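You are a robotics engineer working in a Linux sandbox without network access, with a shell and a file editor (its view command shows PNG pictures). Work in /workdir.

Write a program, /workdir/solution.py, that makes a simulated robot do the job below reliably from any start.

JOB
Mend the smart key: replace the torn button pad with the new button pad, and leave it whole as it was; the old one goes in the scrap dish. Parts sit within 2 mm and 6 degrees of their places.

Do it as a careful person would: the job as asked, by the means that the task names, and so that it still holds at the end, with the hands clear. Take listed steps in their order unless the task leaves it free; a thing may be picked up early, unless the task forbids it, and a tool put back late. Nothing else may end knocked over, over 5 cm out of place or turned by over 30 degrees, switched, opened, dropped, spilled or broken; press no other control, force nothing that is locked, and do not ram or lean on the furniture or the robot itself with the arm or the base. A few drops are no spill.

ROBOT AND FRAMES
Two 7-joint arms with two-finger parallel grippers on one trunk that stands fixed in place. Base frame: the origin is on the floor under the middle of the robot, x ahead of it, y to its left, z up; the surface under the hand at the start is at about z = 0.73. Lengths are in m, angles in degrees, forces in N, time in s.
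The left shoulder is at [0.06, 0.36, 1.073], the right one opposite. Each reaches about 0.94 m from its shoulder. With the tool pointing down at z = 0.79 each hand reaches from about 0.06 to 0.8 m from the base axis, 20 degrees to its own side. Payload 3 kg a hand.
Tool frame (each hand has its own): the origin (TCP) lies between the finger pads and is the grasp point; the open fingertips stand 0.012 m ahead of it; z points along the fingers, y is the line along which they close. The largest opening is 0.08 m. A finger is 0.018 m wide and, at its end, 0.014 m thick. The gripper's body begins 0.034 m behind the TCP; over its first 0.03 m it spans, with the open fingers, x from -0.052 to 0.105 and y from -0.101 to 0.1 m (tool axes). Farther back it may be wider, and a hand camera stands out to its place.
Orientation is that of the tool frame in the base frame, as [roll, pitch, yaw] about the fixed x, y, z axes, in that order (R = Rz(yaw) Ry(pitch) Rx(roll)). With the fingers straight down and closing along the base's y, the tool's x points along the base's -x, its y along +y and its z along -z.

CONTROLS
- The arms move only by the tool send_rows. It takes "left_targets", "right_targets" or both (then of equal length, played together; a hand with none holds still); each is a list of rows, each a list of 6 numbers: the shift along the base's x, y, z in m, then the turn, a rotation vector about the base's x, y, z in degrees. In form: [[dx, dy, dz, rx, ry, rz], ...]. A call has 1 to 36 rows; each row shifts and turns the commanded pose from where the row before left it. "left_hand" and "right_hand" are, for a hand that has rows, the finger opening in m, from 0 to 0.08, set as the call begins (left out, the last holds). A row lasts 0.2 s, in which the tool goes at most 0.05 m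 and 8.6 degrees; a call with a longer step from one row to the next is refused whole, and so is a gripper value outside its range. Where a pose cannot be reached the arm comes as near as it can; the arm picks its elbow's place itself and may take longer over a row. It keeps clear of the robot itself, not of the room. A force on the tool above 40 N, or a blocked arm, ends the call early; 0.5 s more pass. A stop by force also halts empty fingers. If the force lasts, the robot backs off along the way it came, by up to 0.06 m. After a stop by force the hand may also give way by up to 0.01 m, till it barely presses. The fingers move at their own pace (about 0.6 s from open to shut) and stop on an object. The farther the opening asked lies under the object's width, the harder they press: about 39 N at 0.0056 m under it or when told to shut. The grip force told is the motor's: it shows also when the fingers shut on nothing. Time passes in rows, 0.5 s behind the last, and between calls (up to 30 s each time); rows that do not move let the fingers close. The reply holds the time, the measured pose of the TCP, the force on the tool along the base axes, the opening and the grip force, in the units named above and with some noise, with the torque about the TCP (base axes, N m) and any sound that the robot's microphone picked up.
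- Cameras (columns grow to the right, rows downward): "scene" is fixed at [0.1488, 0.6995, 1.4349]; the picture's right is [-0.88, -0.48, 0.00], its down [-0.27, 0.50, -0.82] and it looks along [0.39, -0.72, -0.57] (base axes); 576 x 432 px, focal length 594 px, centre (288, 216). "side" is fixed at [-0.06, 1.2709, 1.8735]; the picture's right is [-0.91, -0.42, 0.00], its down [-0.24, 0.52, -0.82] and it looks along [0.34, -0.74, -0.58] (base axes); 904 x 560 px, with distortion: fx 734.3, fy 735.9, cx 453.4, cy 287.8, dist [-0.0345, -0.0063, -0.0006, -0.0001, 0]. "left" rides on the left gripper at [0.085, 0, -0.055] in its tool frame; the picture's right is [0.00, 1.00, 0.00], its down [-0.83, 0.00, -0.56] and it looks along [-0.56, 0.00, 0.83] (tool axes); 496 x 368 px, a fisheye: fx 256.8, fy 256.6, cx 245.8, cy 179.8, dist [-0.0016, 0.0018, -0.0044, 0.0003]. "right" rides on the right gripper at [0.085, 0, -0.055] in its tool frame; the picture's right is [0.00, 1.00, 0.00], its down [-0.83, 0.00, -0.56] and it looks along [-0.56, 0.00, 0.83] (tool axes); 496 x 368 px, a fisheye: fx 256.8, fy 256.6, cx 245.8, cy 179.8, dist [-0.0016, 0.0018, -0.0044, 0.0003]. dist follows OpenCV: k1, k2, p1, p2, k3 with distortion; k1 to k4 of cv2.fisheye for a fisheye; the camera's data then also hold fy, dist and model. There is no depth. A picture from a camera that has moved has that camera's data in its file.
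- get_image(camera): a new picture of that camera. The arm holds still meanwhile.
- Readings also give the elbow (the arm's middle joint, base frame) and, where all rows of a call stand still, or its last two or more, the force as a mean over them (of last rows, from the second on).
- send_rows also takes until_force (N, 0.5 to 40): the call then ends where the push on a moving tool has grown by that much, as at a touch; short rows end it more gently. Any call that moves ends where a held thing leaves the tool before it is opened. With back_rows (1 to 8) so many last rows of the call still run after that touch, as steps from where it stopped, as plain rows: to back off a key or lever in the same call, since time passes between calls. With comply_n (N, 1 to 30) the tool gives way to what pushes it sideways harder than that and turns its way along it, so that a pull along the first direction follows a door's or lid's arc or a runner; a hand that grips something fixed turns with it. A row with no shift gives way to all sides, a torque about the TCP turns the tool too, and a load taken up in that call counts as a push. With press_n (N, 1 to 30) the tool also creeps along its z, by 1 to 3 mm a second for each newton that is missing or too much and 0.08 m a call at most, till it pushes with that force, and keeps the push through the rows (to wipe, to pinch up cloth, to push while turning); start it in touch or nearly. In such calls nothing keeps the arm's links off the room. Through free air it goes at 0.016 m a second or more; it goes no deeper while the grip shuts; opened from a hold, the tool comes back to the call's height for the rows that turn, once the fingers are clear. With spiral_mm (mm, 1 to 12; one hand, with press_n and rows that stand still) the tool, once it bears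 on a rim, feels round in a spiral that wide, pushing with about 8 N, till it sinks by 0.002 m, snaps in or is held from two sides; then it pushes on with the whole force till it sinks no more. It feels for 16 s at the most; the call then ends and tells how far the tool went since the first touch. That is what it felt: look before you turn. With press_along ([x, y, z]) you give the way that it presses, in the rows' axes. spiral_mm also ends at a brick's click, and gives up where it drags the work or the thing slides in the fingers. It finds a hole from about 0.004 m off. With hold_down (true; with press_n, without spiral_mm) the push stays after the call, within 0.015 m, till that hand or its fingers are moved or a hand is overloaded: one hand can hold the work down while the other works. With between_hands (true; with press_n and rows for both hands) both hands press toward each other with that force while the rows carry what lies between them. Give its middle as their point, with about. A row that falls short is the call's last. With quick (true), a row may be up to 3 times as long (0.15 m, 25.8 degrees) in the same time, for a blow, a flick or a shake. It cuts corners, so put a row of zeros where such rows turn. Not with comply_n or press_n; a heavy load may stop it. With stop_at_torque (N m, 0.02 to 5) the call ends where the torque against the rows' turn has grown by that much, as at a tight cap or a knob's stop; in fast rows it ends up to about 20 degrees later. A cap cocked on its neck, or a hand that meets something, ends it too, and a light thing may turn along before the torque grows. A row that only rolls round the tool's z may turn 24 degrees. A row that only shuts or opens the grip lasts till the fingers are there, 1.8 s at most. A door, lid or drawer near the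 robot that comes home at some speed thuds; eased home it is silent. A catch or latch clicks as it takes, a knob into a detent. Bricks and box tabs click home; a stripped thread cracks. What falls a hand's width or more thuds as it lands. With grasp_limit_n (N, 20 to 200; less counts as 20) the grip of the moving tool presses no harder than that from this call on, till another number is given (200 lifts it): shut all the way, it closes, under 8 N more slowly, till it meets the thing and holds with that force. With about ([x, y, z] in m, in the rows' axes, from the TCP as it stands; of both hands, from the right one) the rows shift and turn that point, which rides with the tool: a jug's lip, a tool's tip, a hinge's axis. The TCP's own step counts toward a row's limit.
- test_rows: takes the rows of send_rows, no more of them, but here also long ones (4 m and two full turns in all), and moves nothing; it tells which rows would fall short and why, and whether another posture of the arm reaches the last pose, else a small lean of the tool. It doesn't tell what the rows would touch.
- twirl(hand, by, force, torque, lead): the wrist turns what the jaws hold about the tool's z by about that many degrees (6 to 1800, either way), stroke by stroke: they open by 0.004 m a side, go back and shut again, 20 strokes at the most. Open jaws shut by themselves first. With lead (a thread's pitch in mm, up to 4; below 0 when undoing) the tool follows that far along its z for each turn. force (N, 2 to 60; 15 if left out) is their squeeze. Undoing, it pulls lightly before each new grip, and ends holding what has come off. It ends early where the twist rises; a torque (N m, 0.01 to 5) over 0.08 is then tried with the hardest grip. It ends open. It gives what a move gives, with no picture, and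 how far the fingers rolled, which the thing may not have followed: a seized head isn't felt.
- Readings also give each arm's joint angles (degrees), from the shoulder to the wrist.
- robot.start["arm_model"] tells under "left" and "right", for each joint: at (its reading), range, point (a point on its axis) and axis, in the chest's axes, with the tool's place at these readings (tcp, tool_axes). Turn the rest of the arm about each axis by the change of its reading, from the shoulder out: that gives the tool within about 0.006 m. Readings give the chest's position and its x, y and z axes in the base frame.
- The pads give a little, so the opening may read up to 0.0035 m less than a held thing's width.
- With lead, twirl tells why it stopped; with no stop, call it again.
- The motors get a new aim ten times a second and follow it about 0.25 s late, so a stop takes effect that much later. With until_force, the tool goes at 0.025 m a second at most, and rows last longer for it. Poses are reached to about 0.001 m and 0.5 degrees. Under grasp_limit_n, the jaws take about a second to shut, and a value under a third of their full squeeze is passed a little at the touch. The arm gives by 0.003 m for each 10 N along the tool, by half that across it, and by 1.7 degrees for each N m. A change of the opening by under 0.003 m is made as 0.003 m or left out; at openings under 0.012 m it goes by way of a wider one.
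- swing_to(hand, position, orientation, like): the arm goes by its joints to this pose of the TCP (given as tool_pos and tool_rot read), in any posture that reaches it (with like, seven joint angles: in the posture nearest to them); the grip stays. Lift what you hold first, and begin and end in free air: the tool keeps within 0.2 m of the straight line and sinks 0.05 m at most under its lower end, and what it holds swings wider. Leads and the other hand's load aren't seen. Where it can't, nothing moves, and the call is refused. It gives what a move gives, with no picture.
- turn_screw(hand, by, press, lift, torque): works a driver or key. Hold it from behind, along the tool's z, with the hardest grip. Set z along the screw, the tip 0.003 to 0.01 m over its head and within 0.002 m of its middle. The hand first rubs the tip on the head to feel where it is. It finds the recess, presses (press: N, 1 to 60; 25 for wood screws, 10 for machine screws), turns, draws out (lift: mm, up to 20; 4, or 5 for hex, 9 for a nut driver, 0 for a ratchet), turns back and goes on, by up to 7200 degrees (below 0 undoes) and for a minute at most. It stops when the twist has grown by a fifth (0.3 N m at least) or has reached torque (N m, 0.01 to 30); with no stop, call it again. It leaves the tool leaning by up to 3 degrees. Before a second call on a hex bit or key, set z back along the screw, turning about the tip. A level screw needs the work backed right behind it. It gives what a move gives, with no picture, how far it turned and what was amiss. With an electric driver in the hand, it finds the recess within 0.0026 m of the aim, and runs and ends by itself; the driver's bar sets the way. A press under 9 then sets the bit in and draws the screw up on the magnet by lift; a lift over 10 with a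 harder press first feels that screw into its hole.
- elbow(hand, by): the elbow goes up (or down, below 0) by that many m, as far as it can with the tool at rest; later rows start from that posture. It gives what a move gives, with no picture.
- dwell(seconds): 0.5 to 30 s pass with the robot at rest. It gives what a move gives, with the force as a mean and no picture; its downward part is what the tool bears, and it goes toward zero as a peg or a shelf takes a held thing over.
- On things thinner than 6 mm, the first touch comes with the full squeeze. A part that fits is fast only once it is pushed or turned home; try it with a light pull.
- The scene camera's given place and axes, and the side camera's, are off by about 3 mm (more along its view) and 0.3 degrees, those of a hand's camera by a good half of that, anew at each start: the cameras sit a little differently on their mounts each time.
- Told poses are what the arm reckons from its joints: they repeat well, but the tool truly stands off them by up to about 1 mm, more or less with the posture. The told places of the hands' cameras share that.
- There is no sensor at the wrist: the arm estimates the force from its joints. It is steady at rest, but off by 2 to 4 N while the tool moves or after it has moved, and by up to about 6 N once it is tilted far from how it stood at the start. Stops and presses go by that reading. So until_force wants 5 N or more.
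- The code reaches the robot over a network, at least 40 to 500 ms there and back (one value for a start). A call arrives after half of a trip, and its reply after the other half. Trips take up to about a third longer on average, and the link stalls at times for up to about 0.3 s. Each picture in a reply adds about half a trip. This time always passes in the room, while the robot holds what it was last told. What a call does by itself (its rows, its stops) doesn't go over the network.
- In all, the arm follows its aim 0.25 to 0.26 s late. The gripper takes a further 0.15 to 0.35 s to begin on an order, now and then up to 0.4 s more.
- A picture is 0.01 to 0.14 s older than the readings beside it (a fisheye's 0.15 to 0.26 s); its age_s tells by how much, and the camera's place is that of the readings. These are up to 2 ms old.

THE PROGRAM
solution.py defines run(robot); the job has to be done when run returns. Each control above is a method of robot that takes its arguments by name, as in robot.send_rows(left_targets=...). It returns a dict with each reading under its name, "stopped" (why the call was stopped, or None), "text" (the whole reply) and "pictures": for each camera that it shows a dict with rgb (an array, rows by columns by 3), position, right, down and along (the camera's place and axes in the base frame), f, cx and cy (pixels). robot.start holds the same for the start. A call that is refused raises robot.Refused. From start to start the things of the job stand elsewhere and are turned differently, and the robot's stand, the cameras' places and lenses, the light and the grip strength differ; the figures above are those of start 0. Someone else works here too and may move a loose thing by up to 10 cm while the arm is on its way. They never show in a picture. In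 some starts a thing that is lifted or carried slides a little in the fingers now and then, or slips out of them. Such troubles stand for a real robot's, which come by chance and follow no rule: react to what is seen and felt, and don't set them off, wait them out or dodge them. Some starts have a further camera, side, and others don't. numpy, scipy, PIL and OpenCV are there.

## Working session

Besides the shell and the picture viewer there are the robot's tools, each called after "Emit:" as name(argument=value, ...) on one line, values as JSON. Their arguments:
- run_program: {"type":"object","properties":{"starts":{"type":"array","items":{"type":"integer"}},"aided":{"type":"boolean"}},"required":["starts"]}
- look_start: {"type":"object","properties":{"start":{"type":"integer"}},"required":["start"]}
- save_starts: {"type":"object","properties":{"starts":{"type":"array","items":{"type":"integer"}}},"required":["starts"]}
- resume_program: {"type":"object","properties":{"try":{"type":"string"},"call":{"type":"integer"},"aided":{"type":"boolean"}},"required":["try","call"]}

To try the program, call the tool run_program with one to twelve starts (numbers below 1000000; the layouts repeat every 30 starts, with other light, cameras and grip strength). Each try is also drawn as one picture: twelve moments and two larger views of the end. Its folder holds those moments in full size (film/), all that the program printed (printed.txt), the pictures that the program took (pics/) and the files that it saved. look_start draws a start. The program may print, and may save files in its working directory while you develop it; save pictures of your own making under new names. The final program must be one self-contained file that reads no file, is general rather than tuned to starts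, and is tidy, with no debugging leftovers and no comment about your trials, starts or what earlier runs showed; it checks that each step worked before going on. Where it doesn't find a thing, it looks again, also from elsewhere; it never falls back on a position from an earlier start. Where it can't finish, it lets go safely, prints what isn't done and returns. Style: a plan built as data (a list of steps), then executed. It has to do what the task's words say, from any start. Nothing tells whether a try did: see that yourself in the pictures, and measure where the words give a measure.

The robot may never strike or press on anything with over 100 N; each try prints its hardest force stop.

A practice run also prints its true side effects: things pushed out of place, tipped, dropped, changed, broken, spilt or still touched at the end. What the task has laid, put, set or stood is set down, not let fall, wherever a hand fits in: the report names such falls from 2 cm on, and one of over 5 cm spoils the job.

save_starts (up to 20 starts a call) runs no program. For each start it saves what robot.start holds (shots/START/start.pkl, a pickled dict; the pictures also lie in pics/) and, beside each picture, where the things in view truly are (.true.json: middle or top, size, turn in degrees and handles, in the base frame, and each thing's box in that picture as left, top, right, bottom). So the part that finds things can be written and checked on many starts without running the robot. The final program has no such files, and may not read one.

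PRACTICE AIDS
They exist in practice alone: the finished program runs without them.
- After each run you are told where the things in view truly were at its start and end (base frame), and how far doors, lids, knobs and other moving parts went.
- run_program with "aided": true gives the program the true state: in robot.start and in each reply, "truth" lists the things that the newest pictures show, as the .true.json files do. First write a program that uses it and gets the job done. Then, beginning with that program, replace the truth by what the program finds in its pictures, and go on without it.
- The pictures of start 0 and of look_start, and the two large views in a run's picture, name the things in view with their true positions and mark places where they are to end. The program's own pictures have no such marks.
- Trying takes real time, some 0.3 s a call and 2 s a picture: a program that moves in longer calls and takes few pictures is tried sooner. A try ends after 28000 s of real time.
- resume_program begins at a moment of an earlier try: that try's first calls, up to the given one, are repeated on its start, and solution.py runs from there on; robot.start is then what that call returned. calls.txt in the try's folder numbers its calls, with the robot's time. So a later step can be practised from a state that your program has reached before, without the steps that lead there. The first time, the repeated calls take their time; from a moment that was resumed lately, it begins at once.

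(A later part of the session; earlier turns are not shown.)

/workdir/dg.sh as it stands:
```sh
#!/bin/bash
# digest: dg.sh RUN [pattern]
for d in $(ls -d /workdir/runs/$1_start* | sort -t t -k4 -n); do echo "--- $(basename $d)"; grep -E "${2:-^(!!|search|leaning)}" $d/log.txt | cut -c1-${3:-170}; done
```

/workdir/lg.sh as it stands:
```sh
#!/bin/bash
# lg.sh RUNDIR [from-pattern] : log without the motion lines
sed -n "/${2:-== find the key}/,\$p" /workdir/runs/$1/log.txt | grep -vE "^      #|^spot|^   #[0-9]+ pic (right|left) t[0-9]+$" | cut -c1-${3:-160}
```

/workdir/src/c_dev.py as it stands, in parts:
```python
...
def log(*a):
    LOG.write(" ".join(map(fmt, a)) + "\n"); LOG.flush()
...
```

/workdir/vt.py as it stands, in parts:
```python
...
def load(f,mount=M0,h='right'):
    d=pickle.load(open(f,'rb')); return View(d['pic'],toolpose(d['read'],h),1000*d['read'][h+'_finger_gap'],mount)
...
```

Emit:
run_program(starts=[11,12,13,14,15,16,17,18,19,20], aided=true)

```text
start 11: the program ran to its end; ended at 665 s after 450 calls; force stops 0; side effects: none; picture: runs/027_start11/film.png
truly, at the start (base frame, m): new button pad middle [0.465, -0.032, 0.747], turned -115.0 degrees; smart key cover middle [0.565, -0.01, 0.763], turned -90.0 degrees; scrap top [0.71, -0.002, 0.734], turned -71.0 degrees; polishing cloth middle [0.607, 0.353, 0.755], its own corners [[0.564, 0.328, 0.748], [0.618, 0.255, 0.733], [0.66, 0.352, 0.733], [0.544, 0.466, 0.733]], 22% lying open; smart key shell middle [0.565, -0.003, 0.757], turned -90.0 degrees; pad rest middle [0.465, -0.032, 0.738], turned -115.0 degrees; scrap dish middle [0.71, -0.002, 0.74], turned -71.0 degrees
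truly, at the end (base frame, m): new button pad middle [0.565, -0.009, 0.755], turned -90.0 degrees; smart key cover middle [0.564, -0.009, 0.763], turned 90.0 degrees; torn button pad middle [0.711, -0.003, 0.737], turned -161.0 degrees; scrap top [0.711, -0.002, 0.734], turned -71.0 degrees; smart key shell middle [0.565, -0.003, 0.757], turned -90.0 degrees; pad rest middle [0.465, -0.032, 0.738], turned -115.0 degrees; scrap dish middle [0.711, -0.002, 0.74], turned -71.0 degrees; care kit case middle [0.55, 0.645, 0.744], turned -90.0 degrees; polishing cloth middle [0.607, 0.353, 0.755], its own corners [[0.564, 0.328, 0.748], [0.618, 0.255, 0.733], [0.66, 0.352, 0.733], [0.544, 0.466, 0.733]], 22% lying open; smart key leaflet middle [0.909, 0.171, 0.863], turned -92.0 degrees; open plastic bag middle [0.9, -0.195, 0.789]
seat the board and the carrier: the fingers do not get down beside the stack
seat the board and the carrier: the stack does not go into its seat
press the cover home: the cover has not snapped home
press the cover home: the cover has not snapped home
The key is mended.

start 12: the program ran to its end; ended at 421 s after 211 calls; force stops 0; side effects: none; picture: runs/027_start12/film.png
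truly, at the start (base frame, m): new button pad middle [0.452, -0.019, 0.747], turned -78.0 degrees; smart key cover middle [0.515, -0.06, 0.763], turned -90.0 degrees; scrap top [0.642, -0.067, 0.734], turned -62.0 degrees; smart key shell middle [0.515, -0.053, 0.757], turned -90.0 degrees; polishing cloth middle [0.557, 0.303, 0.755], its own corners [[0.514, 0.278, 0.748], [0.568, 0.205, 0.733], [0.61, 0.302, 0.733], [0.494, 0.416, 0.733]], 22% lying open; pad rest middle [0.452, -0.019, 0.738], turned -78.0 degrees; scrap dish middle [0.642, -0.067, 0.74], turned -62.0 degrees; smart key leaflet middle [0.855, 0.076, 0.863], turned -91.0 degrees; open plastic bag middle [0.85, -0.245, 0.789]; small plastic bag middle [0.858, -0.351, 0.744]
truly, at the end (base frame, m): new button pad middle [0.514, -0.06, 0.755], turned -90.0 degrees; smart key cover middle [0.514, -0.06, 0.763], turned -90.0 degrees; torn button pad middle [0.641, -0.068, 0.737], turned -152.0 degrees; scrap top [0.642, -0.066, 0.734], turned -62.0 degrees; smart key shell middle [0.514, -0.054, 0.757], turned -90.0 degrees; pad rest middle [0.452, -0.019, 0.738], turned -78.0 degrees; scrap dish middle [0.642, -0.066, 0.74], turned -62.0 degrees; care kit case middle [0.5, 0.595, 0.744], turned -90.0 degrees; smart key leaflet middle [0.855, 0.076, 0.863], turned -91.0 degrees; polishing cloth middle [0.557, 0.303, 0.755], its own corners [[0.514, 0.278, 0.748], [0.568, 0.205, 0.733], [0.61, 0.302, 0.733], [0.494, 0.416, 0.733]], 22% lying open; open plastic bag middle [0.85, -0.245, 0.789]
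The key is mended.

start 13: the program ran to its end; ended at 386 s after 214 calls; force stops 0; side effects: none; picture: runs/027_start13/film.png
truly, at the start (base frame, m): new button pad middle [0.54, -0.096, 0.747], turned -54.0 degrees; smart key cover middle [0.615, -0.06, 0.763], turned -90.0 degrees; scrap top [0.713, -0.058, 0.734], turned -73.0 degrees; polishing cloth middle [0.657, 0.303, 0.755], its own corners [[0.614, 0.278, 0.748], [0.668, 0.205, 0.733], [0.71, 0.301, 0.733], [0.594, 0.416, 0.733]], 22% lying open; smart key leaflet middle [0.953, 0.085, 0.863], turned -90.0 degrees; smart key shell middle [0.615, -0.053, 0.757], turned -90.0 degrees; pad rest middle [0.54, -0.096, 0.738], turned -54.0 degrees; scrap dish middle [0.713, -0.058, 0.74], turned -73.0 degrees
truly, at the end (base frame, m): new button pad middle [0.614, -0.06, 0.755], turned -90.0 degrees; smart key cover middle [0.614, -0.06, 0.763], turned -89.0 degrees; torn button pad middle [0.712, -0.057, 0.737], turned -162.0 degrees; scrap top [0.713, -0.057, 0.734], turned -73.0 degrees; smart key shell middle [0.614, -0.054, 0.757], turned -90.0 degrees; scrap dish middle [0.713, -0.057, 0.74], turned -73.0 degrees; pad rest middle [0.54, -0.095, 0.738], turned -54.0 degrees; care kit case middle [0.6, 0.595, 0.744], turned -90.0 degrees; smart key leaflet middle [0.953, 0.085, 0.863], turned -90.0 degrees; polishing cloth middle [0.657, 0.303, 0.755], its own corners [[0.614, 0.278, 0.748], [0.668, 0.205, 0.733], [0.71, 0.301, 0.733], [0.594, 0.416, 0.733]], 22% lying open; open plastic bag middle [0.95, -0.245, 0.789]
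The key is mended.

start 14: the program ran to its end; ended at 357 s after 212 calls; force stops 0; side effects: none; picture: runs/027_start14/film.png
truly, at the start (base frame, m): new button pad middle [0.362, -0.079, 0.747], turned -89.0 degrees; smart key cover middle [0.465, -0.06, 0.763], turned -90.0 degrees; scrap top [0.575, -0.086, 0.734], turned -87.0 degrees; open plastic bag middle [0.8, -0.245, 0.789]; smart key leaflet middle [0.808, 0.07, 0.863], turned -92.0 degrees; small plastic bag middle [0.808, -0.352, 0.744]; scrap dish middle [0.575, -0.086, 0.74], turned -87.0 degrees; small plastic bag middle [0.813, -0.435, 0.744]; polishing cloth middle [0.507, 0.303, 0.755], its own corners [[0.464, 0.278, 0.748], [0.518, 0.205, 0.733], [0.56, 0.302, 0.733], [0.444, 0.416, 0.733]], 22% lying open; smart key shell middle [0.465, -0.053, 0.757], turned -90.0 degrees; yellow screwdriver middle [0.795, -0.557, 0.75], turned 92.0 degrees; blue screwdriver middle [0.836, -0.555, 0.749], turned 98.0 degrees; pad rest middle [0.362, -0.079, 0.738], turned -89.0 degrees; work board middle [0.938, -0.422, 0.736], turned 89.0 degrees
truly, at the end (base frame, m): new button pad middle [0.464, -0.06, 0.755], turned -90.0 degrees; smart key cover middle [0.464, -0.061, 0.763], turned -90.0 degrees; torn button pad middle [0.575, -0.085, 0.737], turned -178.0 degrees; scrap top [0.575, -0.086, 0.734], turned -87.0 degrees; smart key shell middle [0.464, -0.054, 0.757], turned -90.0 degrees; pad rest middle [0.362, -0.079, 0.738], turned -89.0 degrees; scrap dish middle [0.575, -0.086, 0.74], turned -87.0 degrees; care kit case middle [0.45, 0.595, 0.744], turned -90.0 degrees; polishing cloth middle [0.507, 0.303, 0.755], its own corners [[0.464, 0.278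, 0.748], [0.518, 0.205, 0.733], [0.56, 0.302, 0.733], [0.444, 0.416, 0.733]], 22% lying open; smart key leaflet middle [0.808, 0.07, 0.863], turned -92.0 degrees; open plastic bag middle [0.8, -0.245, 0.789]
put the torn pad in the scrap dish: stopped in row 1 (right hand): the held thing left the tool; the commanded pose is now the measured one
The key is mended.

start 15: the program ran to its end; ended at 430 s after 276 calls; force stops 0; side effects: none; picture: runs/027_start15/film.png
truly, at the start (base frame, m): new button pad middle [0.414, -0.096, 0.747], turned -112.0 degrees; smart key cover middle [0.565, -0.06, 0.763], turned -90.0 degrees; scrap top [0.676, -0.125, 0.734], turned 71.0 degrees; polishing cloth middle [0.607, 0.303, 0.755], its own corners [[0.564, 0.278, 0.748], [0.618, 0.205, 0.733], [0.66, 0.302, 0.733], [0.544, 0.416, 0.733]], 22% lying open; scrap dish middle [0.676, -0.125, 0.74], turned 71.0 degrees; smart key shell middle [0.565, -0.053, 0.757], turned -90.0 degrees; pad rest middle [0.414, -0.096, 0.738], turned -112.0 degrees; smart key leaflet middle [0.899, 0.048, 0.863], turned -90.0 degrees; open plastic bag middle [0.9, -0.245, 0.789]; small plastic bag middle [0.908, -0.351, 0.744]
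truly, at the end (base frame, m): new button pad middle [0.566, -0.06, 0.755], turned -90.0 degrees; smart key cover middle [0.565, -0.06, 0.763], turned -89.0 degrees; torn button pad middle [0.676, -0.126, 0.737], turned 161.0 degrees; scrap top [0.676, -0.125, 0.734], turned 71.0 degrees; smart key shell middle [0.565, -0.053, 0.757], turned -89.0 degrees; scrap dish middle [0.676, -0.125, 0.74], turned 71.0 degrees; pad rest middle [0.414, -0.096, 0.738], turned -112.0 degrees; care kit case middle [0.55, 0.595, 0.744], turned -90.0 degrees; smart key leaflet middle [0.899, 0.048, 0.863], turned -90.0 degrees; polishing cloth middle [0.607, 0.303, 0.755], its own corners [[0.564, 0.278, 0.748], [0.618, 0.205, 0.733], [0.66, 0.302, 0.733], [0.544, 0.416, 0.733]], 22% lying open; open plastic bag middle [0.9, -0.245, 0.789]
The key is mended.

start 16: the program ran to its end; ended at 391 s after 250 calls; force stops 0; side effects: none; picture: runs/027_start16/film.png
truly, at the start (base frame, m): new button pad middle [0.453, 0.066, 0.747], turned -110.0 degrees; smart key cover middle [0.565, 0.04, 0.763], turned -90.0 degrees; scrap top [0.725, 0.05, 0.734], turned -78.0 degrees; smart key shell middle [0.565, 0.047, 0.757], turned -90.0 degrees; pad rest middle [0.453, 0.066, 0.738], turned -110.0 degrees; polishing cloth middle [0.607, 0.403, 0.755], its own corners [[0.564, 0.378, 0.748], [0.618, 0.305, 0.733], [0.66, 0.401, 0.733], [0.544, 0.516, 0.733]], 22% lying open; open plastic bag middle [0.9, -0.145, 0.789]; scrap dish middle [0.725, 0.05, 0.74], turned -78.0 degrees; small plastic bag middle [0.908, -0.252, 0.744]; small plastic bag middle [0.913, -0.335, 0.744]; smart key leaflet middle [0.892, 0.155, 0.863], turned -90.0 degrees
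truly, at the end (base frame, m): new button pad middle [0.564, 0.039, 0.755], turned -89.0 degrees; smart key cover middle [0.564, 0.039, 0.763], turned 90.0 degrees; torn button pad middle [0.726, 0.048, 0.737], turned -168.0 degrees; scrap top [0.726, 0.05, 0.734], turned -78.0 degrees; smart key shell middle [0.564, 0.046, 0.757], turned -90.0 degrees; pad rest middle [0.452, 0.067, 0.738], turned -109.0 degrees; scrap dish middle [0.726, 0.05, 0.74], turned -78.0 degrees; care kit case middle [0.55, 0.695, 0.744], turned -90.0 degrees; smart key leaflet middle [0.892, 0.155, 0.863], turned -90.0 degrees; polishing cloth middle [0.607, 0.403, 0.755], its own corners [[0.564, 0.378, 0.748], [0.618, 0.305, 0.733], [0.66, 0.401, 0.733], [0.544, 0.516, 0.733]], 22% lying open; open plastic bag middle [0.9, -0.145, 0.789]
lay the cover on the mat: stopped in row 3 (right hand): the held thing left the tool; the commanded pose is now the measured one
The key is mended.

start 17: the program ran to its end; ended at 341 s after 220 calls; force stops 0; side effects: none; picture: runs/027_start17/film.png
truly, at the start (base frame, m): new button pad middle [0.313, -0.009, 0.747], turned -57.0 degrees; smart key cover middle [0.465, -0.01, 0.763], turned -90.0 degrees; scrap top [0.6, 0.017, 0.734], turned 144.0 degrees; smart key leaflet middle [0.803, 0.097, 0.863], turned -89.0 degrees; polishing cloth middle [0.507, 0.353, 0.755], its own corners [[0.464, 0.328, 0.748], [0.518, 0.255, 0.733], [0.56, 0.352, 0.733], [0.444, 0.466, 0.733]], 22% lying open; scrap dish middle [0.6, 0.017, 0.74], turned 144.0 degrees; open plastic bag middle [0.8, -0.195, 0.789]; smart key shell middle [0.465, -0.003, 0.757], turned -90.0 degrees; small plastic bag middle [0.808, -0.302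, 0.744]; small plastic bag middle [0.813, -0.385, 0.744]
truly, at the end (base frame, m): new button pad middle [0.464, -0.009, 0.755], turned -90.0 degrees; smart key cover middle [0.465, -0.009, 0.763], turned -90.0 degrees; torn button pad middle [0.599, 0.015, 0.737], turned 144.0 degrees; scrap top [0.6, 0.017, 0.734], turned 144.0 degrees; smart key shell middle [0.465, -0.003, 0.757], turned -90.0 degrees; scrap dish middle [0.6, 0.017, 0.74], turned 144.0 degrees; pad rest middle [0.312, -0.009, 0.738], turned -57.0 degrees; care kit case middle [0.45, 0.645, 0.744], turned -90.0 degrees; polishing cloth middle [0.507, 0.353, 0.755], its own corners [[0.464, 0.328, 0.748], [0.518, 0.255, 0.733], [0.56, 0.352, 0.733], [0.444, 0.466, 0.733]], 22% lying open; smart key leaflet middle [0.803, 0.097, 0.863], turned -89.0 degrees; open plastic bag middle [0.8, -0.195, 0.789]
The key is mended.

start 18: the program ran to its end; ended at 501 s after 275 calls; force stops 0; side effects: none; picture: runs/027_start18/film.png
truly, at the start (base frame, m): new button pad middle [0.47, -0.031, 0.747], turned -77.0 degrees; smart key cover middle [0.565, -0.06, 0.763], turned -90.0 degrees; scrap top [0.707, -0.069, 0.734], turned -127.0 degrees; polishing cloth middle [0.607, 0.303, 0.755], its own corners [[0.564, 0.278, 0.748], [0.618, 0.205, 0.733], [0.66, 0.301, 0.733], [0.544, 0.416, 0.733]], 22% lying open; smart key shell middle [0.565, -0.053, 0.757], turned -90.0 degrees; pad rest middle [0.47, -0.031, 0.738], turned -77.0 degrees; smart key leaflet middle [0.898, 0.13, 0.863], turned -92.0 degrees; scrap dish middle [0.707, -0.069, 0.74], turned -127.0 degrees
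truly, at the end (base frame, m): new button pad middle [0.565, -0.061, 0.755], turned -90.0 degrees; smart key cover middle [0.565, -0.061, 0.763], turned -90.0 degrees; torn button pad middle [0.708, -0.069, 0.737], turned 143.0 degrees; scrap top [0.708, -0.069, 0.734], turned -127.0 degrees; smart key shell middle [0.565, -0.054, 0.757], turned -90.0 degrees; pad rest middle [0.47, -0.031, 0.738], turned -77.0 degrees; scrap dish middle [0.708, -0.069, 0.74], turned -127.0 degrees; care kit case middle [0.55, 0.595, 0.744], turned -90.0 degrees; polishing cloth middle [0.607, 0.303, 0.755], its own corners [[0.564, 0.278, 0.748], [0.618, 0.205, 0.733], [0.66, 0.301, 0.733], [0.544, 0.416, 0.733]], 22% lying open; smart key leaflet middle [0.898, 0.13, 0.863], turned -92.0 degrees; open plastic bag middle [0.9, -0.245, 0.789]
The key is mended.

start 19: the program ran to its end; ended at 366 s after 206 calls; force stops 0; side effects: none; picture: runs/027_start19/film.png
truly, at the start (base frame, m): new button pad middle [0.503, 0.011, 0.747], turned -102.0 degrees; smart key cover middle [0.615, -0.01, 0.763], turned -90.0 degrees; scrap top [0.714, -0.034, 0.734], turned 148.0 degrees; polishing cloth middle [0.657, 0.353, 0.755], its own corners [[0.614, 0.328, 0.748], [0.668, 0.255, 0.733], [0.71, 0.351, 0.733], [0.594, 0.466, 0.733]], 22% lying open; pad rest middle [0.503, 0.011, 0.738], turned -102.0 degrees; smart key shell middle [0.615, -0.003, 0.757], turned -90.0 degrees; scrap dish middle [0.714, -0.034, 0.74], turned 148.0 degrees
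truly, at the end (base frame, m): new button pad middle [0.614, -0.011, 0.755], turned -90.0 degrees; smart key cover middle [0.614, -0.011, 0.763], turned -90.0 degrees; torn button pad middle [0.713, -0.036, 0.737], turned 148.0 degrees; scrap top [0.714, -0.035, 0.734], turned 148.0 degrees; smart key shell middle [0.614, -0.004, 0.757], turned -90.0 degrees; pad rest middle [0.503, 0.011, 0.738], turned -102.0 degrees; scrap dish middle [0.714, -0.035, 0.74], turned 148.0 degrees; care kit case middle [0.6, 0.645, 0.744], turned -90.0 degrees; smart key leaflet middle [0.959, 0.105, 0.863], turned -90.0 degrees; polishing cloth middle [0.657, 0.353, 0.755], its own corners [[0.614, 0.328, 0.748], [0.668, 0.255, 0.733], [0.71, 0.351, 0.733], [0.594, 0.466, 0.733]], 22% lying open; open plastic bag middle [0.95, -0.195, 0.789]
The key is mended.

start 20: the program ran to its end; ended at 364 s after 225 calls; force stops 0; side effects: none; picture: runs/027_start20/film.png
truly, at the start (base frame, m): new button pad middle [0.371, 0.05, 0.747], turned -58.0 degrees; smart key cover middle [0.515, 0.04, 0.763], turned -90.0 degrees; scrap top [0.603, 0.055, 0.734], turned -94.0 degrees; polishing cloth middle [0.557, 0.403, 0.755], its own corners [[0.514, 0.378, 0.748], [0.568, 0.305, 0.733], [0.61, 0.402, 0.733], [0.494, 0.516, 0.733]], 22% lying open; open plastic bag middle [0.85, -0.145, 0.789]; small plastic bag middle [0.858, -0.251, 0.744]; small plastic bag middle [0.863, -0.335, 0.744]; smart key shell middle [0.515, 0.047, 0.757], turned -90.0 degrees; scrap dish middle [0.603, 0.055, 0.74], turned -94.0 degrees; yellow screwdriver middle [0.845, -0.457, 0.75], turned 92.0 degrees; smart key leaflet middle [0.849, 0.187, 0.863], turned -94.0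 degrees; blue screwdriver middle [0.886, -0.455, 0.749], turned 98.0 degrees; pad rest middle [0.371, 0.05, 0.738], turned -58.0 degrees
truly, at the end (base frame, m): new button pad middle [0.515, 0.04, 0.755], turned -90.0 degrees; smart key cover middle [0.514, 0.04, 0.763], turned -90.0 degrees; torn button pad middle [0.603, 0.057, 0.737], turned 175.0 degrees; scrap top [0.604, 0.056, 0.734], turned -94.0 degrees; smart key shell middle [0.514, 0.046, 0.757], turned -90.0 degrees; scrap dish middle [0.604, 0.056, 0.74], turned -94.0 degrees; pad rest middle [0.371, 0.05, 0.738], turned -58.0 degrees; polishing cloth middle [0.557, 0.403, 0.755], its own corners [[0.514, 0.378, 0.748], [0.568, 0.305, 0.733], [0.61, 0.402, 0.733], [0.494, 0.516, 0.733]], 22% lying open; care kit case middle [0.5, 0.695, 0.744], turned -90.0 degrees; smart key leaflet middle [0.849, 0.187, 0.863], turned -94.0 degrees; open plastic bag middle [0.85, -0.145, 0.789]
The key is mended.
```

```bash
cd /workdir && ./dg.sh 027 "^(!!|search|leaning)" 150; ./lg.sh 027_start11 "== seat the board" 170 | head -70
```

```text
--- 027_start11
leaning [411.9, 142.8, 747.4, 89.3, 1.3, -0.4]@0.77
!! the fingers do not get down beside the stack
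!! the stack does not go into its seat
search cover [398.3, 225.3, 743.8, -88.9, -4.2, 3.9]@0.68 [[396.0, 225.9, 746.1, -90.7, 0.0, 0.0]@0.66 [391.1, 219.3, 758.1, -90.7, 0.0, 0.0]@0.54]
leaning [398.6, 224.9, 743.6, -88.6, -7.3, 5.6]@0.78
leaning [396.3, 223.6, 747.2, -90.3, -0.2, -0.1]@0.79
!! the cover has not snapped home
!! the cover has not snapped home
--- 027_start12
--- 027_start13
--- 027_start14
!! stopped in row 1 (right hand): the held thing left the tool; the commanded pose is now the measured one
--- 027_start15
search board [472.9, 92.2, 733.4, 90.3, -0.1, 0.9]@0.94 [[473.0, 89.4, 732.5, 90.1, 0.0, 0.0]@0.37 [473.2, 85.5, 744.5, 91.4, 0.0, 0.0]@0.31]
--- 027_start16
!! stopped in row 3 (right hand): the held thing left the tool; the commanded pose is now the measured one
leaning [559.6, 39.2, 751.7, 95.4, 5.6, 12.0]@0.53
search cover [565.6, 39.3, 771.3, -87.7, -1.6, 0.3]@0.84 [[566.1, 39.1, 770.1, -87.9, 0.0, 0.0]@0.95 [566.1, 35.3, 770.1, -87.9, 0.0, 0.0]@0.61]
--- 027_start17
--- 027_start18
search board [471.3, 92.5, 731.9, 89.8, -0.0, 0.2]@0.93 [[471.3, 90.1, 732.6, 89.9, 0.0, 0.0]@0.59 [471.7, 83.7, 744.6, 89.9, 0.0, 0.0]@0.41]
--- 027_start19
--- 027_start20
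== seat the board and the carrier
close carrier [477.8, 142.2, 735.5, 90.4, -0.2, -0.3]@0.99
under 0.46 0.05 1
close carrier [478.3, 141.3, 734.5, 90.3, -0.2, -0.3]@0.99
bite stack 2.70 3.10 [-0.09, 0.76]
bite stack 3.04 3.10 [-0.06, 0.57]
bite stack 2.66 3.10 [-0.53, -0.04]
!! the fingers do not get down beside the stack
close carrier [477.6, 142.1, 735.6, 90.4, -0.1, -0.0]@0.99
under 0.47 0.04 1
close carrier [477.7, 141.8, 735.5, 90.4, -0.2, -0.3]@0.99
bite stack 3.85 3.10 [0.59, 0.44]
   #201 pic right t309 circuit board[565, -9, 772, -90, 0] cell carrier[565, -9, 774, -90, 0] large coin cell[565, -23, 776, -90, 0]
hold stack firm [0.86, -0.0, 0.1, -0.04, -0.13, -0.25] 0.96 loose [0.76, 0.01, 0.21, -0.19, -0.09, -0.26] 0.96
insert stack [-0.13, -0.24, 3.24, 0.36, 0.13, 0.24]
   #209 pic right t317 circuit board[565, -10, 761, -90, 0] cell carrier[565, -10, 767, -90, 4] large coin cell[565, -24, 768, -90, 4]
hold stack firm [-1.29, 0.32, -0.09, 0.02, 0.12, -0.73] 0.49 loose [-0.21, 0.03, -1.02, -0.12, -4.63, -0.06] 0.93
insert stack [0.13, -0.56, 1.55, -0.06, -0.1, 0.08]
   #217 pic right t326 cell carrier[565, -9, 766, -90, 0] large coin cell[565, -23, 769, -90, 0]
hold stack firm [-0.08, -0.05, 0.04, -0.01, 0.04, -0.11] 0.91 loose [-0.12, -0.05, 0.1, -0.07, 0.1, -0.12] 0.91
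insert stack [0.35, -0.11, 1.39, -0.07, -0.06, -0.03]
hold stack firm [-0.05, 0.01, 0.05, -0.02, 0.07, -0.01] 0.91 loose [-0.15, 0.03, 0.17, -0.15, 0.18, 0.01] 0.89
insert stack [1.27, -0.65, 1.65, 0.21, 0.21, 0.04]
hold stack firm [-0.07, -0.0, 0.05, -0.0, 0.11, -0.02] 0.95 loose [-0.12, 0.01, 0.12, -0.07, 0.18, -0.01] 0.94
insert stack [-0.95, -0.34, 1.49, 0.31, 0.01, 0.31]
hold stack firm [-0.0, 0.0, 0.03, -0.0, 0.04, -0.0] 0.96 loose [-0.0, 0.02, 0.04, -0.06, 0.06, 0.01] 0.96
insert stack [0.04, 1.28, 3.22, 0.4, 0.16, 0.01]
   #245 pic right t354 cell carrier[563, -9, 768, -90, 1] large coin cell[563, -23, 770, -90, 1]
hold stack firm [0.02, -0.01, 0.07, 0.02, -0.29, 0.04] 0.94 loose [0.08, -0.01, -0.01, 0.11, -0.43, 0.05] 0.94
insert stack [0.04, -1.0, 1.29, -0.07, -0.04, -0.41]
   #253 pic right t362 cell carrier[565, -9, 766, -90, 0] large coin cell[565, -23, 768, -90, 0]
hold stack firm [0.01, 0.09, -0.01, 0.01, -0.06, 0.07] 0.95 loose [0.08, 0.09, -0.1, 0.03, -0.15, 0.08] 0.95
insert stack [1.51, 0.12, 1.98, 0.23, 0.1, 0.13]
hold stack firm [0.01, 0.01, 0.02, -0.0, -0.08, -0.0] 0.92 loose [0.04, -0.05, -0.01, 0.05, -0.14, -0.09] 0.93
insert stack [-1.57, 0.13, 1.81, 0.23, 0.02, 0.13]
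   #262 pic right t371 cell carrier[564, -11, 766, -90, 1] large coin cell[564, -25, 769, -90, 1]
hold stack firm [-0.04, -0.06, 0.01, 0.03, 0.06, -0.08] 0.95 loose [-0.03, -0.07, -0.0, 0.17, 0.08, -0.09] 0.96
insert stack [0.79, 0.57, 1.71, 0.26, 0.08, 0.05]
   #268 pic right t377 cell carrier[563, -9, 766, -90, 1] large coin cell[563, -23, 769, -90, 1]
hold stack firm [-0.02, -0.04, 0.02, 0.02, 0.01, -0.02] 0.96 loose [-0.02, -0.07, 0.03, 0.15, 0.02, -0.05] 0.96
insert stack [-0.5, -0.92, 1.55, -0.02, 0.49, 0.05]
   #273 pic right t382 cell carrier[565, -10, 766, -90, 1] large coin cell[565, -24, 769, -90, 1]
hold stack firm [0.03, 0.05, -0.04, 0.0, -0.0, 0.01] 0.92 loose [0.19, 0.07, -0.24, -0.03, -0.16, 0.03] 0.94
insert stack [1.08, -1.87, 3.7, -0.02, 0.19, -0.03]
   #281 pic right t390 cell carrier[566, -8, 768, -90, 0] large coin cell[566, -22, 771, -90, 0]
hold stack firm [0.02, -0.0, 0.03, 0.03, -0.2, -0.06] 0.91 loose [0.11, 0.01, -0.08, 0.18, -0.34, -0.02] 0.91
insert stack [-0.9, 1.23, 1.73, 0.01, -0.01, -0.1]
   #285 pic right t394 cell carrier[563, -10, 766, -90, 0] large coin cell[563, -24, 769, -90, 0]
hold stack firm [-0.03, -0.05, 0.04, 0.03, 0.05, -0.0] 0.96 loose [-0.07, -0.06, 0.09, 0.17, 0.1, -0.01] 0.96
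!! the stack does not go into its seat
set down stack [403.8, 143.2, 735.8, 89.9, -0.2, 0.3] [404.6, 142.4, 735.1, 90.1, 0.0, 0.0]
   #296 pic right t413 cell carrier[404, 142, 734, -90, 0] large coin cell[404, 128, 737, -90, 0]
close carrier [403.7, 143.1, 734.0, 90.1, -0.1, -0.3]@0.99
under 0.39 0.31 0
shell shell [564.6, -8.2, 761.4, 89.8, 0.0, 0.0]@0.93
seated board [564.2, -8.3, 760.1, 89.8, -0.4, 0.6]@0.92 [-0.1, 0.49, 0.3, -0.42, 0.64, -0.04]
close carrier [403.6, 143.0, 733.7, 90.1, -0.2, -0.2]@1.00
bite carrier 1.94 0.90 [-0.01, -0.16]
   #317 pic right t446 cell carrier[564, -9, 770, -90, 0] large coin cell[564, -23, 773, -90, 0]
hold carrier firm [0.74, 0.08, 0.2, 0.02, -0.4, 0.13] 0.90 loose [0.37, 0.05, 0.57, 0.13, -0.21, 0.14] 0.88
insert carrier [0.36, -0.48, 0.14, -0.16, -0.22, -0.0]
   #324 pic right t455 cell carrier[565, -9, 763, -90, 0] large coin cell[565, -23, 765, -90, 0]
shell shell [564.6, -7.7, 762.0, 90.0, 0.0, -0.1]@0.92
seated carrier [564.8, -8.1, 762.9, 89.9, -0.6, -0.0]@1.00 [-0.48, -0.25, 0.41, -0.65, -0.04, -0.07]
close carrier [565.0, -8.5, 762.3, 89.9, -0.7, -0.0]@0.98
under 0.47 0.04 11
== seat the cover
close cover [412.5, 132.0, 747.3, 97.5, 1.2, -0.6]@0.25
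search cover [398.3, 225.3, 743.8, -88.9, -4.2, 3.9]@0.68 [[396.0, 225.9, 746.1, -90.7, 0.0, 0.0]@0.66 [391.1, 219.3, 758.1, -90.7, 0.0, 0.0]@0.54]
leaning [398.6, 224.9, 743.6, -88.6, -7.3, 5.6]@0.78
```

```bash
cd /workdir && sed -n '/== seat the cover/,$p' runs/027_start11/log.txt | grep -vE "^      #.*g (60|59|79|80)|^spot|^search|^leaning" | cut -c1-140 | tail -n +18 | head -75
```

```text
      #351 r n10 [395.8, 223.9, 788.9] F [-0.20 1.10 0.10] g 41.5/28  
      #352 r n27 [396.3, 223.5, 788.6] F [1.00 0.50 1.20] g 41.5/28  
      #353 r n21 [564.3, -8.6, 789.0] F [-0.90 0.90 -0.20] g 41.5/28  
      #354 r n2 [564.0, -8.2, 782.8] F [-0.50 0.20 1.00] g 41.5/28  
   #355 pic right t541 cover[564, -9, 776, 90, 0]
hold cover firm [-0.29, -0.02, 0.14, 0.04, 0.06, 0.06] 0.91 loose [-0.42, -0.05, 0.28, 0.18, 0.18, 0.07] 0.93
      #356 r n3 [565.3, -7.8, 778.2] F [0.80 0.10 1.10] g 41.5/28  
      #357 r n2 [564.0, -7.8, 779.1] F [0.90 -0.40 1.00] g 41.5/28  
      #358 r n2 [564.9, -8.5, 777.9] F [-0.10 0.60 0.70] g 41.5/28  
      #359 r n2 [564.2, -7.9, 778.1] F [0.60 0.40 0.50] g 41.5/28  
      #360 r n2 [564.9, -7.5, 778.4] F [0.00 1.00 -0.10] g 41.5/28  
      #361 r n11 [564.9, -7.8, 775.5] F [0.30 0.90 0.70] g 41.5/28 TOUCH 
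insert cover [0.2, -0.35, 5.35, -0.06, 0.2, -0.14]
      #362 r n2 [564.7, -7.5, 777.3] F [0.30 1.30 -0.50] g 41.5/28  
   #363 pic right t550 cover[565, -8, 771, 90, 0]
hold cover firm [-0.08, -0.02, 0.09, 0.03, 0.06, 0.0] 0.89 loose [-0.18, -0.03, 0.2, 0.16, 0.15, 0.01] 0.90
      #364 r n2 [564.2, -8.4, 778.2] F [0.60 1.90 -1.30] g 41.5/28  
      #365 r n2 [565.0, -7.4, 778.2] F [0.00 1.30 -1.20] g 41.5/28  
      #366 r n2 [564.2, -8.4, 778.2] F [0.00 1.40 -1.20] g 41.5/28  
      #367 r n2 [564.8, -7.5, 778.2] F [-0.10 0.80 -1.10] g 41.5/28  
      #368 r n2 [564.5, -7.9, 778.3] F [-0.10 1.00 -1.30] g 41.5/28  
      #369 r n11 [564.6, -7.9, 770.6] F [-1.20 0.40 3.20] g 41.5/28  
insert cover [0.02, -0.06, 0.54, -0.12, 0.07, 0.37]
      #370 r n5 [564.6, -8.0, 770.7] F [-0.20 1.40 -0.80] g 46.7/0  
      #371 r n3 [564.6, -8.2, 792.4] F [0.00 0.80 -2.40] g 46.7/0  
      #372 r n2 [564.4, -8.6, 796.6] F [-0.20 0.80 -2.10] g 46.7/0  
   #374 pic right t563 cover[565, -9, 764, 90, 0]
seated cover [565.1, -8.2, 771.7, 90.3, -0.3, -0.0]@0.99 [-0.59, -0.54, 0.88, -0.34, -0.01, 0.35]
== press the cover home
      #375 r n3 [564.3, -7.9, 797.4] F [-0.20 1.40 0.00] g 0.0/21  
      #376 r n2 [564.9, -7.7, 789.2] F [-1.70 0.80 0.60] g 0.0/21  
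      #377 r n9 [565.1, -7.2, 784.1] F [-0.90 0.90 2.00] g 0.0/21 TOUCH 
      #378 r n4 [565.2, -7.2, 783.9] F [-0.30 0.10 4.90] g 0.0/21  
press 0.62 [1.4, -0.7, 4.3] False
      #379 r n4 [565.1, -7.3, 783.8] F [-0.10 0.20 6.60] g 0.0/21  
press 0.52 [1.6, -0.6, 6.0] False
      #380 r n4 [564.8, -7.2, 782.8] F [-1.10 -0.40 9.50] g 0.0/21  snap
press -0.48 [0.6, -1.2, 8.9] True
      #381 r n4 [564.8, -7.2, 782.8] F [-1.10 -0.60 5.50] g 0.0/20  
      #382 r n4 [564.6, -8.7, 783.1] F [-0.10 0.20 0.80] g 0.0/21  
      #383 r n2 [565.2, -8.2, 796.7] F [0.10 -1.00 -0.10] g 0.0/20  
   #385 pic right t577
seated cover [564.8, -9.5, 770.3, 90.3, 0.1, 0.1]@0.96 [-1.88, -0.22, -0.47, 0.06, 0.14, 0.31]
   #388 pic right t583
   #391 pic right t589
close cover [564.5, -9.6, 770.1, 90.3, -0.0, -0.0]@0.96
      #392 r n3 [563.8, -8.8, 805.0] F [1.30 1.80 0.80] g 51.9/0  
      #393 r n2 [564.9, -10.2, 794.8] F [-1.00 -0.40 0.20] g 51.9/0  
      #394 r n2 [564.9, -9.2, 785.4] F [0.00 0.50 0.50] g 51.9/0  
      #395 r n2 [564.6, -10.1, 785.3] F [-0.60 0.50 0.70] g 51.9/0  
      #396 r n2 [564.0, -9.2, 786.4] F [0.00 0.50 0.20] g 51.9/0  
      #397 r n2 [564.3, -10.0, 785.4] F [0.10 0.90 -0.30] g 51.9/0  
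      #398 r n11 [564.7, -9.4, 774.7] F [1.00 0.30 0.00] g 51.9/0  
bite cover 7.88 6 [0.17, 0.17]
      #399 r n8 [564.7, -9.4, 774.7] F [0.90 0.40 0.10] g 41.2/28  
      #400 r n5 [564.5, -10.1, 792.9] F [0.10 1.40 -2.80] g 41.2/28  
      #401 r n2 [564.3, -7.0, 793.4] F [0.30 0.30 -1.20] g 41.2/28  
      #402 r n2 [564.8, -8.0, 788.0] F [0.10 1.50 -0.70] g 41.2/28  
   #403 pic right t604 new pad[565, -8, 769, -91, 0] cover[565, -8, 776, 90, 0] shell[565, -2, 770, -90, 0]
hold cover firm [0.78, -0.07, 0.17, -0.02, -0.0, -0.06] 0.88 loose [0.63, -0.05, 0.34, -0.1, 0.11, -0.05] 0.88
      #404 r n3 [564.8, -7.8, 783.7] F [-0.20 1.20 -0.20] g 41.2/28  
      #405 r n2 [564.8, -7.7, 783.6] F [-0.20 1.30 -0.20] g 41.2/28  
      #406 r n2 [563.9, -8.3, 783.2] F [0.40 1.10 -0.40] g 41.2/28  
      #407 r n2 [564.7, -8.4, 783.5] F [-0.20 1.30 -0.40] g 41.2/27  
      #408 r n2 [564.6, -8.4, 783.4] F [0.30 1.60 -0.50] g 41.2/28  
      #409 r n11 [565.2, -8.4, 774.5] F [0.40 1.10 1.30] g 41.2/28  
insert cover [-0.13, -0.69, -0.72, -0.03, -0.01, -0.21]
      #410 r n5 [565.2, -8.4, 773.7] F [0.70 1.60 0.70] g 46.1/0  
      #411 r n3 [564.3, -7.9, 794.2] F [0.30 -0.30 0.40] g 46.1/0  
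      #412 r n2 [564.4, -8.0, 797.1] F [0.00 0.40 -0.20] g 46.1/0  
   #414 pic right t617 new pad[566, -10, 755, -89, 0] cover[565, -10, 763, 91, 0] shell[565, -3, 757, -89, 0]
seated cover [565.4, -8.9, 770.3, 91.1, -0.1, -0.1]@0.94 [-1.26, -0.83, -0.45, -0.13, -0.1, 1.08]
!! the cover has not snapped home
      #415 r n5 [564.7, 42.4, 797.0] F [-0.20 0.80 0.30] g 65.3/0  
   #417 pic right t620
```

```bash
cd /workdir && for s in 15 18; do sed -n '/== lay the board/,/== put the/p' runs/027_start$s/log.txt | grep -vE "^      #.*g (60|59|79|80)|^spot|^search|^leaning" | cut -c1-170 | tail -n +10; done; grep -B7 -A8 "held thing left" runs/027_start14/log.txt | cut -c1-130 | head -18;  grep -B5 -A8 "held thing left" runs/027_start16/log.txt | cut -c1-130 | head -12
```

```text
      #69 r n2 [565.0, -60.7, 778.2] F [0.50 0.10 0.60] g 39.7/0  
      #70 r n10 [565.2, -60.6, 768.0] F [-0.40 -0.70 1.00] g 39.7/0  
bite stack 6.80 3.10 [0.25, 0.33]
      #71 r n8 [565.2, -60.6, 768.1] F [-0.40 -0.70 1.10] g 34.6/25  
      #72 r n4 [565.0, -60.8, 782.2] F [-1.60 -1.80 -0.30] g 34.6/24  
      #73 r n13 [472.2, 91.3, 782.0] F [-0.90 -0.10 0.00] g 34.6/25  
      #74 r n3 [472.3, 92.3, 763.5] F [0.60 1.40 1.90] g 34.6/24  
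      #75 r n6 [473.9, 91.9, 747.0] F [-0.70 1.00 0.30] g 34.6/25  
      #76 r n14 [473.5, 91.8, 744.5] F [-1.00 0.10 0.80] g 34.6/25 TOUCH 
set down stack [473.5, 91.5, 738.7, 89.9, -0.1, -0.1] [472.9, 91.6, 735.8, 90.1, 0.0, 0.0]
      #77 r n5 [473.5, 91.8, 744.5] F [-1.00 0.10 0.60] g 39.4/0  
      #78 r n6 [473.1, 91.2, 795.8] F [0.80 0.30 -0.30] g 39.4/0  
   #81 pic right t132 circuit board[473, 92, 735, -90, 0] cell carrier[473, 92, 736, -90, 0] large coin cell[474, 78, 739, -90, 0]
close carrier [474.0, 91.9, 736.2, 90.1, -0.2, -0.1]@1.00
   #85 pic right t135
close carrier [473.7, 91.8, 736.1, 90.1, -0.2, 0.0]@1.00
under 0.63 -0.01 0
   #88 pic right t140 torn pad[565, -61, 755, -90, 0]
   #91 pic right t146
close carrier [473.8, 91.9, 735.5, 90.1, -0.1, -0.1]@1.00
      #93 r n3 [473.8, 91.7, 795.5] F [-0.60 -0.10 0.30] g 40.0/0  
      #94 r n9 [474.1, 92.2, 751.6] F [-0.50 -1.00 -0.30] g 40.0/0  
      #95 r n2 [473.1, 92.0, 751.4] F [0.10 -0.30 0.20] g 40.0/0  
      #96 r n2 [474.0, 92.0, 750.5] F [-2.10 -0.70 0.00] g 40.0/0  
      #97 r n5 [473.9, 91.5, 745.6] F [-1.60 -0.30 0.60] g 40.0/0  
bite carrier 2.35 0.90 [0.14, -0.41]
      #98 r n8 [473.9, 91.5, 745.9] F [-1.50 -0.20 0.60] g 33.9/25  
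      #99 r n8 [474.1, 91.2, 781.0] F [-0.10 0.10 -0.10] g 33.9/26  
      #100 r n5 [532.8, 91.0, 781.0] F [-0.90 -0.90 0.30] g 33.9/25  
      #101 r n2 [532.7, 91.2, 765.8] F [-0.30 -0.20 1.10] g 33.9/25  
      #102 r n6 [533.0, 92.0, 750.2] F [0.90 -2.20 -0.10] g 33.9/25  
      #103 r n14 [533.1, 91.4, 744.7] F [-1.80 0.50 0.60] g 33.9/25 TOUCH 
set down carrier [533.0, 91.8, 734.3, 90.1, -0.0, 0.0] [532.9, 91.7, 733.9, 90.1, 0.0, 0.0]
      #104 r n5 [533.1, 91.4, 744.7] F [-1.00 0.20 0.50] g 39.0/0  
      #105 r n6 [532.4, 91.1, 795.7] F [1.00 -0.70 -0.70] g 39.0/0  
   #108 pic right t172 cell carrier[533, 92, 734, -90, 0] large coin cell[533, 78, 737, -90, 0]
close carrier [533.3, 92.1, 734.4, 90.1, 0.1, -0.1]@0.99
   #111 pic right t175
close board [0.0, 0.0, 0.0, 0.0, 0.0, 0.0]@0.00
   #114 pic right t180
   #117 pic right t189
close board [473.4, 91.7, 733.6, 90.1, -0.2, 0.4]@0.90
== put the torn pad in the scrap dish
      #63 r n4 [564.9, -59.9, 778.2] F [-1.60 1.00 2.50] g 39.6/0  
      #64 r n2 [565.2, -61.2, 778.2] F [-1.60 1.00 2.10] g 39.6/0  
      #65 r n2 [564.7, -60.1, 778.4] F [-1.30 0.80 2.20] g 39.6/0  
      #66 r n2 [566.2, -60.3, 778.2] F [-1.40 0.80 2.50] g 39.6/0  
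      #67 r n2 [565.3, -60.4, 778.1] F [-0.90 1.20 2.80] g 39.6/0  
      #68 r n10 [565.3, -60.3, 769.1] F [-1.40 0.40 2.90] g 39.6/0  
bite stack 6.18 3.10 [-0.08, 0.12]
      #69 r n8 [565.3, -60.3, 769.2] F [-1.50 0.50 2.90] g 34.1/26  
      #70 r n4 [565.5, -60.5, 782.2] F [-0.70 0.80 1.30] g 34.1/26  
      #71 r n13 [470.1, 91.0, 781.5] F [-0.40 0.10 1.40] g 34.1/26  
      #72 r n3 [471.6, 90.1, 764.8] F [-0.60 0.10 2.30] g 34.1/26  
      #73 r n6 [471.3, 90.6, 747.0] F [-0.70 0.70 2.50] g 34.1/26  
      #74 r n13 [471.3, 90.6, 745.1] F [-2.20 -1.30 1.30] g 34.1/26 TOUCH 
set down stack [471.2, 90.5, 738.7, 89.9, 0.2, 0.4] [471.2, 90.4, 735.9, 89.9, 0.0, 0.0]
      #75 r n5 [471.3, 90.6, 745.1] F [-2.20 -1.00 0.90] g 39.4/0  
      #76 r n6 [471.1, 90.7, 795.1] F [-3.40 -0.20 3.10] g 39.2/0  
   #79 pic right t148 circuit board[471, 90, 735, -90, 0] cell carrier[471, 90, 736, -90, 0] large coin cell[471, 76, 739, -90, 0]
close carrier [470.8, 90.7, 736.2, 89.8, -0.0, -0.3]@0.99
   #83 pic right t152
close carrier [471.1, 90.5, 736.2, 89.8, 0.0, -0.2]@0.99
under 0.56 0.02 0
== put the torn pad in the scrap dish
      #104 r n2 [575.7, -84.9, 780.2] F [0.20 -2.30 1.80] g 26.2/19  
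   #105 pic right t184 torn pad[575, -85, 768, -177, 1]
dish [575.5, -86.0, 751.2, 93.3, 0.0, -0.1]@0.78
   #106 pic right t184
hold torn pad firm [0.19, -0.09, 0.08, -0.02, -0.01, 0.21] 0.95 loose [-0.12, -0.09, 0.36, -0.1, 0.19, 0.2] 0.95
      #107 r n2 [575.6, -85.2, 783.3] F [0.30 -1.90 1.50] g 26.2/19  
      #108 r n2 [575.3, -84.8, 783.6] F [-0.20 -2.40 2.20] g 23.2/0  
      #109 r n2 [575.1, -84.4, 780.8] F [0.50 -2.40 1.50] g 14.3/0 stopped in row 1 (right hand): the held thing left the tool; th
!! stopped in row 1 (right hand): the held thing left the tool; the commanded pose is now the measured one
      #110 r n5 [575.1, -84.4, 780.9] F [0.30 -2.60 1.20] g 19.2/0  
      #111 r n3 [575.3, -84.9, 794.5] F [0.50 -2.70 0.40] g 19.2/0  
      #112 r n2 [574.9, -84.2, 820.4] F [0.40 -3.90 -0.10] g 19.2/0  
      #113 r n2 [575.4, -85.5, 820.4] F [0.10 -3.50 0.00] g 60.2/0  
   #114 pic right t194 torn pad[575, -85, 737, -178, 0]
close scrap dish [574.7, -86.2, 751.8, 93.2, 0.5, -0.1]@0.92
      #115 r n3 [625.4, -82.3, 820.3] F [0.80 -1.80 0.70] g 60.2/0  
      #116 r n2 [625.7, -81.9, 786.9] F [0.00 -0.20 0.80] g 60.2/0  
      #48 l n6 [564.5, 121.7, 818.2] F [1.20 2.90 -2.50] g 35.8/0  
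      #49 l n4 [565.5, 166.7, 910.6] F [1.10 2.90 -3.60] g 35.8/0  
      #50 l n5 [565.6, 167.3, 1019.6] F [0.90 1.40 -1.60] g 35.8/0  
      #51 l n13 [399.8, 520.1, 1020.1] F [-0.60 0.80 -1.70] g 80.0/0  
== lay the cover on the mat
      #52 r n3 [565.3, 40.4, 799.6] F [-1.30 -0.50 -1.80] g 30.6/0 stopped in row 3 (right hand): the held thing left the tool; th
!! stopped in row 3 (right hand): the held thing left the tool; the commanded pose is now the measured one
      #53 r n5 [565.3, 40.4, 799.7] F [-1.60 0.30 -1.70] g 36.0/0  
      #54 r n8 [564.7, 40.9, 1020.1] F [0.30 0.90 -1.20] g 36.0/0  
      #55 r n15 [400.2, -40.6, 1020.7] F [0.80 -0.90 0.40] g 80.0/0  
   #56 pic right t86 cover[565, 40, 764, -88, 0]
spot [411.3, 195.4, 731.1, 90.1, 0.0, 0.0]
```

```bash
cd /workdir && cat > /tmp/a.py <<'E'
import re,glob,pickle,numpy as np
np.set_printoptions(precision=2,suppress=True,linewidth=170)
for d in ['runs/027_start11','runs/027_start15']:
    last=None; prev=None; L=open(d+'/log.txt').read().split('\n'); k=0
    for i,l in enumerate(L):
        m=re.match(r'      #(\d+) r n(\d+) (\[.*?\])',l)
        if m: prev=last; last=np.array(eval(m.group(3))); n=m.group(2)
        m=re.match(r'   #(\d+) pic right',l)
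        if m and L[i+1].startswith('close carrier'):
            p=pickle.load(open(d+'/p%03d.pkl'%int(m.group(1)),'rb'))
            print(m.group(1),'move',last-prev,n,'drift',1000*np.array(p['read']['right_tool_pos'])-last,p['read']['right_tool_rot'],'age',p['pic'].get('age_s'),L[i+1][14:])
E
python3 /tmp/a.py; grep -h "^under" runs/027*/log.txt | awk '{print $2,$3,$4}' | tr '\n' ';'
```

```text
61 move [ 153.2 -156.     0.7] 8 drift [ 0. -0.  0.] [-180.0, 0.0, -90.1] age 0.192 [564.2, -9.0, 762.3, 89.1, -0.3, -0.3]@0.99
67 move [   0.1   -0.4 -222.4] 8 drift [0. 0. 0.] [-179.7, 0.1, -91.3] age 0.193 [564.1, -9.6, 762.3, 89.1, -0.3, -0.1]@0.99
85 move [ 0.9  0.3 -6.1] 2 drift [0. 0. 0.] [-180.0, 0.0, -89.9] age 0.196 [477.6, 142.1, 735.4, 90.3, -0.1, -0.1]@0.99
89 move [ 0.2  1.3 -7.1] 2 drift [0. 0. 0.] [-179.7, 0.3, -89.9] age 0.201 [477.9, 142.4, 736.1, 90.3, -0.2, -0.1]@0.99
154 move [ 0.6 -0.2 -9.8] 2 drift [0. 0. 0.] [-180.0, -0.1, -89.5] age 0.181 [477.8, 142.2, 735.5, 90.4, -0.2, -0.3]@0.99
160 move [   0.8   -1.1 -233.4] 8 drift [ 0. -0.  0.] [180.0, 0.1, -89.5] age 0.188 [478.3, 141.3, 734.5, 90.3, -0.2, -0.3]@0.99
184 move [ 0.1  0.  -7.3] 2 drift [ 0. -0.  0.] [-180.0, -0.1, -89.9] age 0.187 [477.6, 142.1, 735.6, 90.4, -0.1, -0.0]@0.99
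190 move [  -1.     0.6 -233. ] 8 drift [ 0.  0. -0.] [-179.8, 0.2, -89.5] age 0.198 [477.7, 141.8, 735.5, 90.4, -0.2, -0.3]@0.99
296 move [ 1.  -1.4 -8.3] 2 drift [0. 0. 0.] [179.9, 0.1, -90.0] age 0.184 [403.7, 143.1, 734.0, 90.1, -0.1, -0.3]@0.99
305 move [  -0.5   -0.6 -234.1] 8 drift [0. 0. 0.] [-179.9, 0.0, -90.0] age 0.199 [403.6, 143.0, 733.7, 90.1, -0.2, -0.2]@1.00
327 move [1.4 0.8 0.2] 2 drift [0. 0. 0.] [179.9, 0.1, -90.4] age 0.198 [565.0, -8.5, 762.3, 89.9, -0.7, -0.0]@0.98
60 move [ 156.1 -155.1   -0.7] 8 drift [0. 0. 0.] [179.8, 0.0, -89.9] age 0.216 [565.4, -60.9, 762.5, 90.2, -0.3, 0.0]@1.00
66 move [  -1.1   -0.7 -223.4] 8 drift [0. 0. 0.] [180.0, 0.0, -90.0] age 0.23 [564.9, -60.9, 762.3, 90.2, -0.1, 0.1]@0.99
81 move [ 1.  -1.2 -7.9] 2 drift [0. 0. 0.] [179.8, 0.2, -90.3] age 0.214 [474.0, 91.9, 736.2, 90.1, -0.2, -0.1]@1.00
85 move [-0.4 -0.3 -7.3] 2 drift [0. 0. 0.] [179.8, -0.4, -89.8] age 0.234 [473.7, 91.8, 736.1, 90.1, -0.2, 0.0]@1.00
91 move [   0.     0.  -231.3] 8 drift [0. 0. 0.] [179.8, 0.1, -90.0] age 0.214 [473.8, 91.9, 735.5, 90.1, -0.1, -0.1]@1.00
108 move [-0.2 -0.4 -7. ] 2 drift [ 0.  0. -0.] [-179.8, -0.2, -90.2] age 0.227 [533.3, 92.1, 734.4, 90.1, 0.1, -0.1]@0.99
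184 move [ 0.6  0.1 -9.1] 2 drift [0. 0. 0.] [179.9, 0.1, -89.8] age 0.235 [533.1, 92.1, 734.6, 90.1, 0.1, 0.1]@0.93
216 move [  -0.8    1.2 -232.1] 8 drift [-0.  0.  0.] [179.7, 0.2, -90.3] age 0.242 [532.9, 91.7, 733.8, 90.0, -0.0, 0.0]@0.99
237 move [ 0.  -0.1 -0.1] 2 drift [ 0.  0. -0.] [-180.0, 0.2, -88.7] age 0.222 [565.3, -60.0, 762.5, 91.1, -0.2, 0.0]@0.99
0.46 0.04 0;0.46 0.05 0;0.46 0.05 1;0.47 0.04 1;0.39 0.31 0;0.47 0.04 11;0.33 0.06 0;0.39 0.08 0;0.39 0.08 0;0.33 0.06 0;0.50 -0.02 0;0.49 -0.02 0;0.50 -0.02 0;0.50 -0.02 0;0.47 0.04 0;0.54 0.05 0;0.55 0.06 0;0.47 0.03 0;0.52 -0.02 0;0.63 -0.01 0;0.37 0.29 0;0.53 -0.02 0;0.48 0.03 0;0.59 0.05 0;0.58 0.05 0;0.47 0.02 0;0.42 0.07 0;0.47 0.08 0;0.47 0.08 0;0.43 0.08 1;0.46 -0.02 0;0.56 0.02 0;0.64 0.03 0;0.49 -0.01 0;0.43 -0.01 0;0.41 -0.02 17;0.44 -0.00 15;0.43 -0.02 0;0.48 0.05 0;0.60 0.07 0;0.60 0.07 0;0.48 0.05 0;
```

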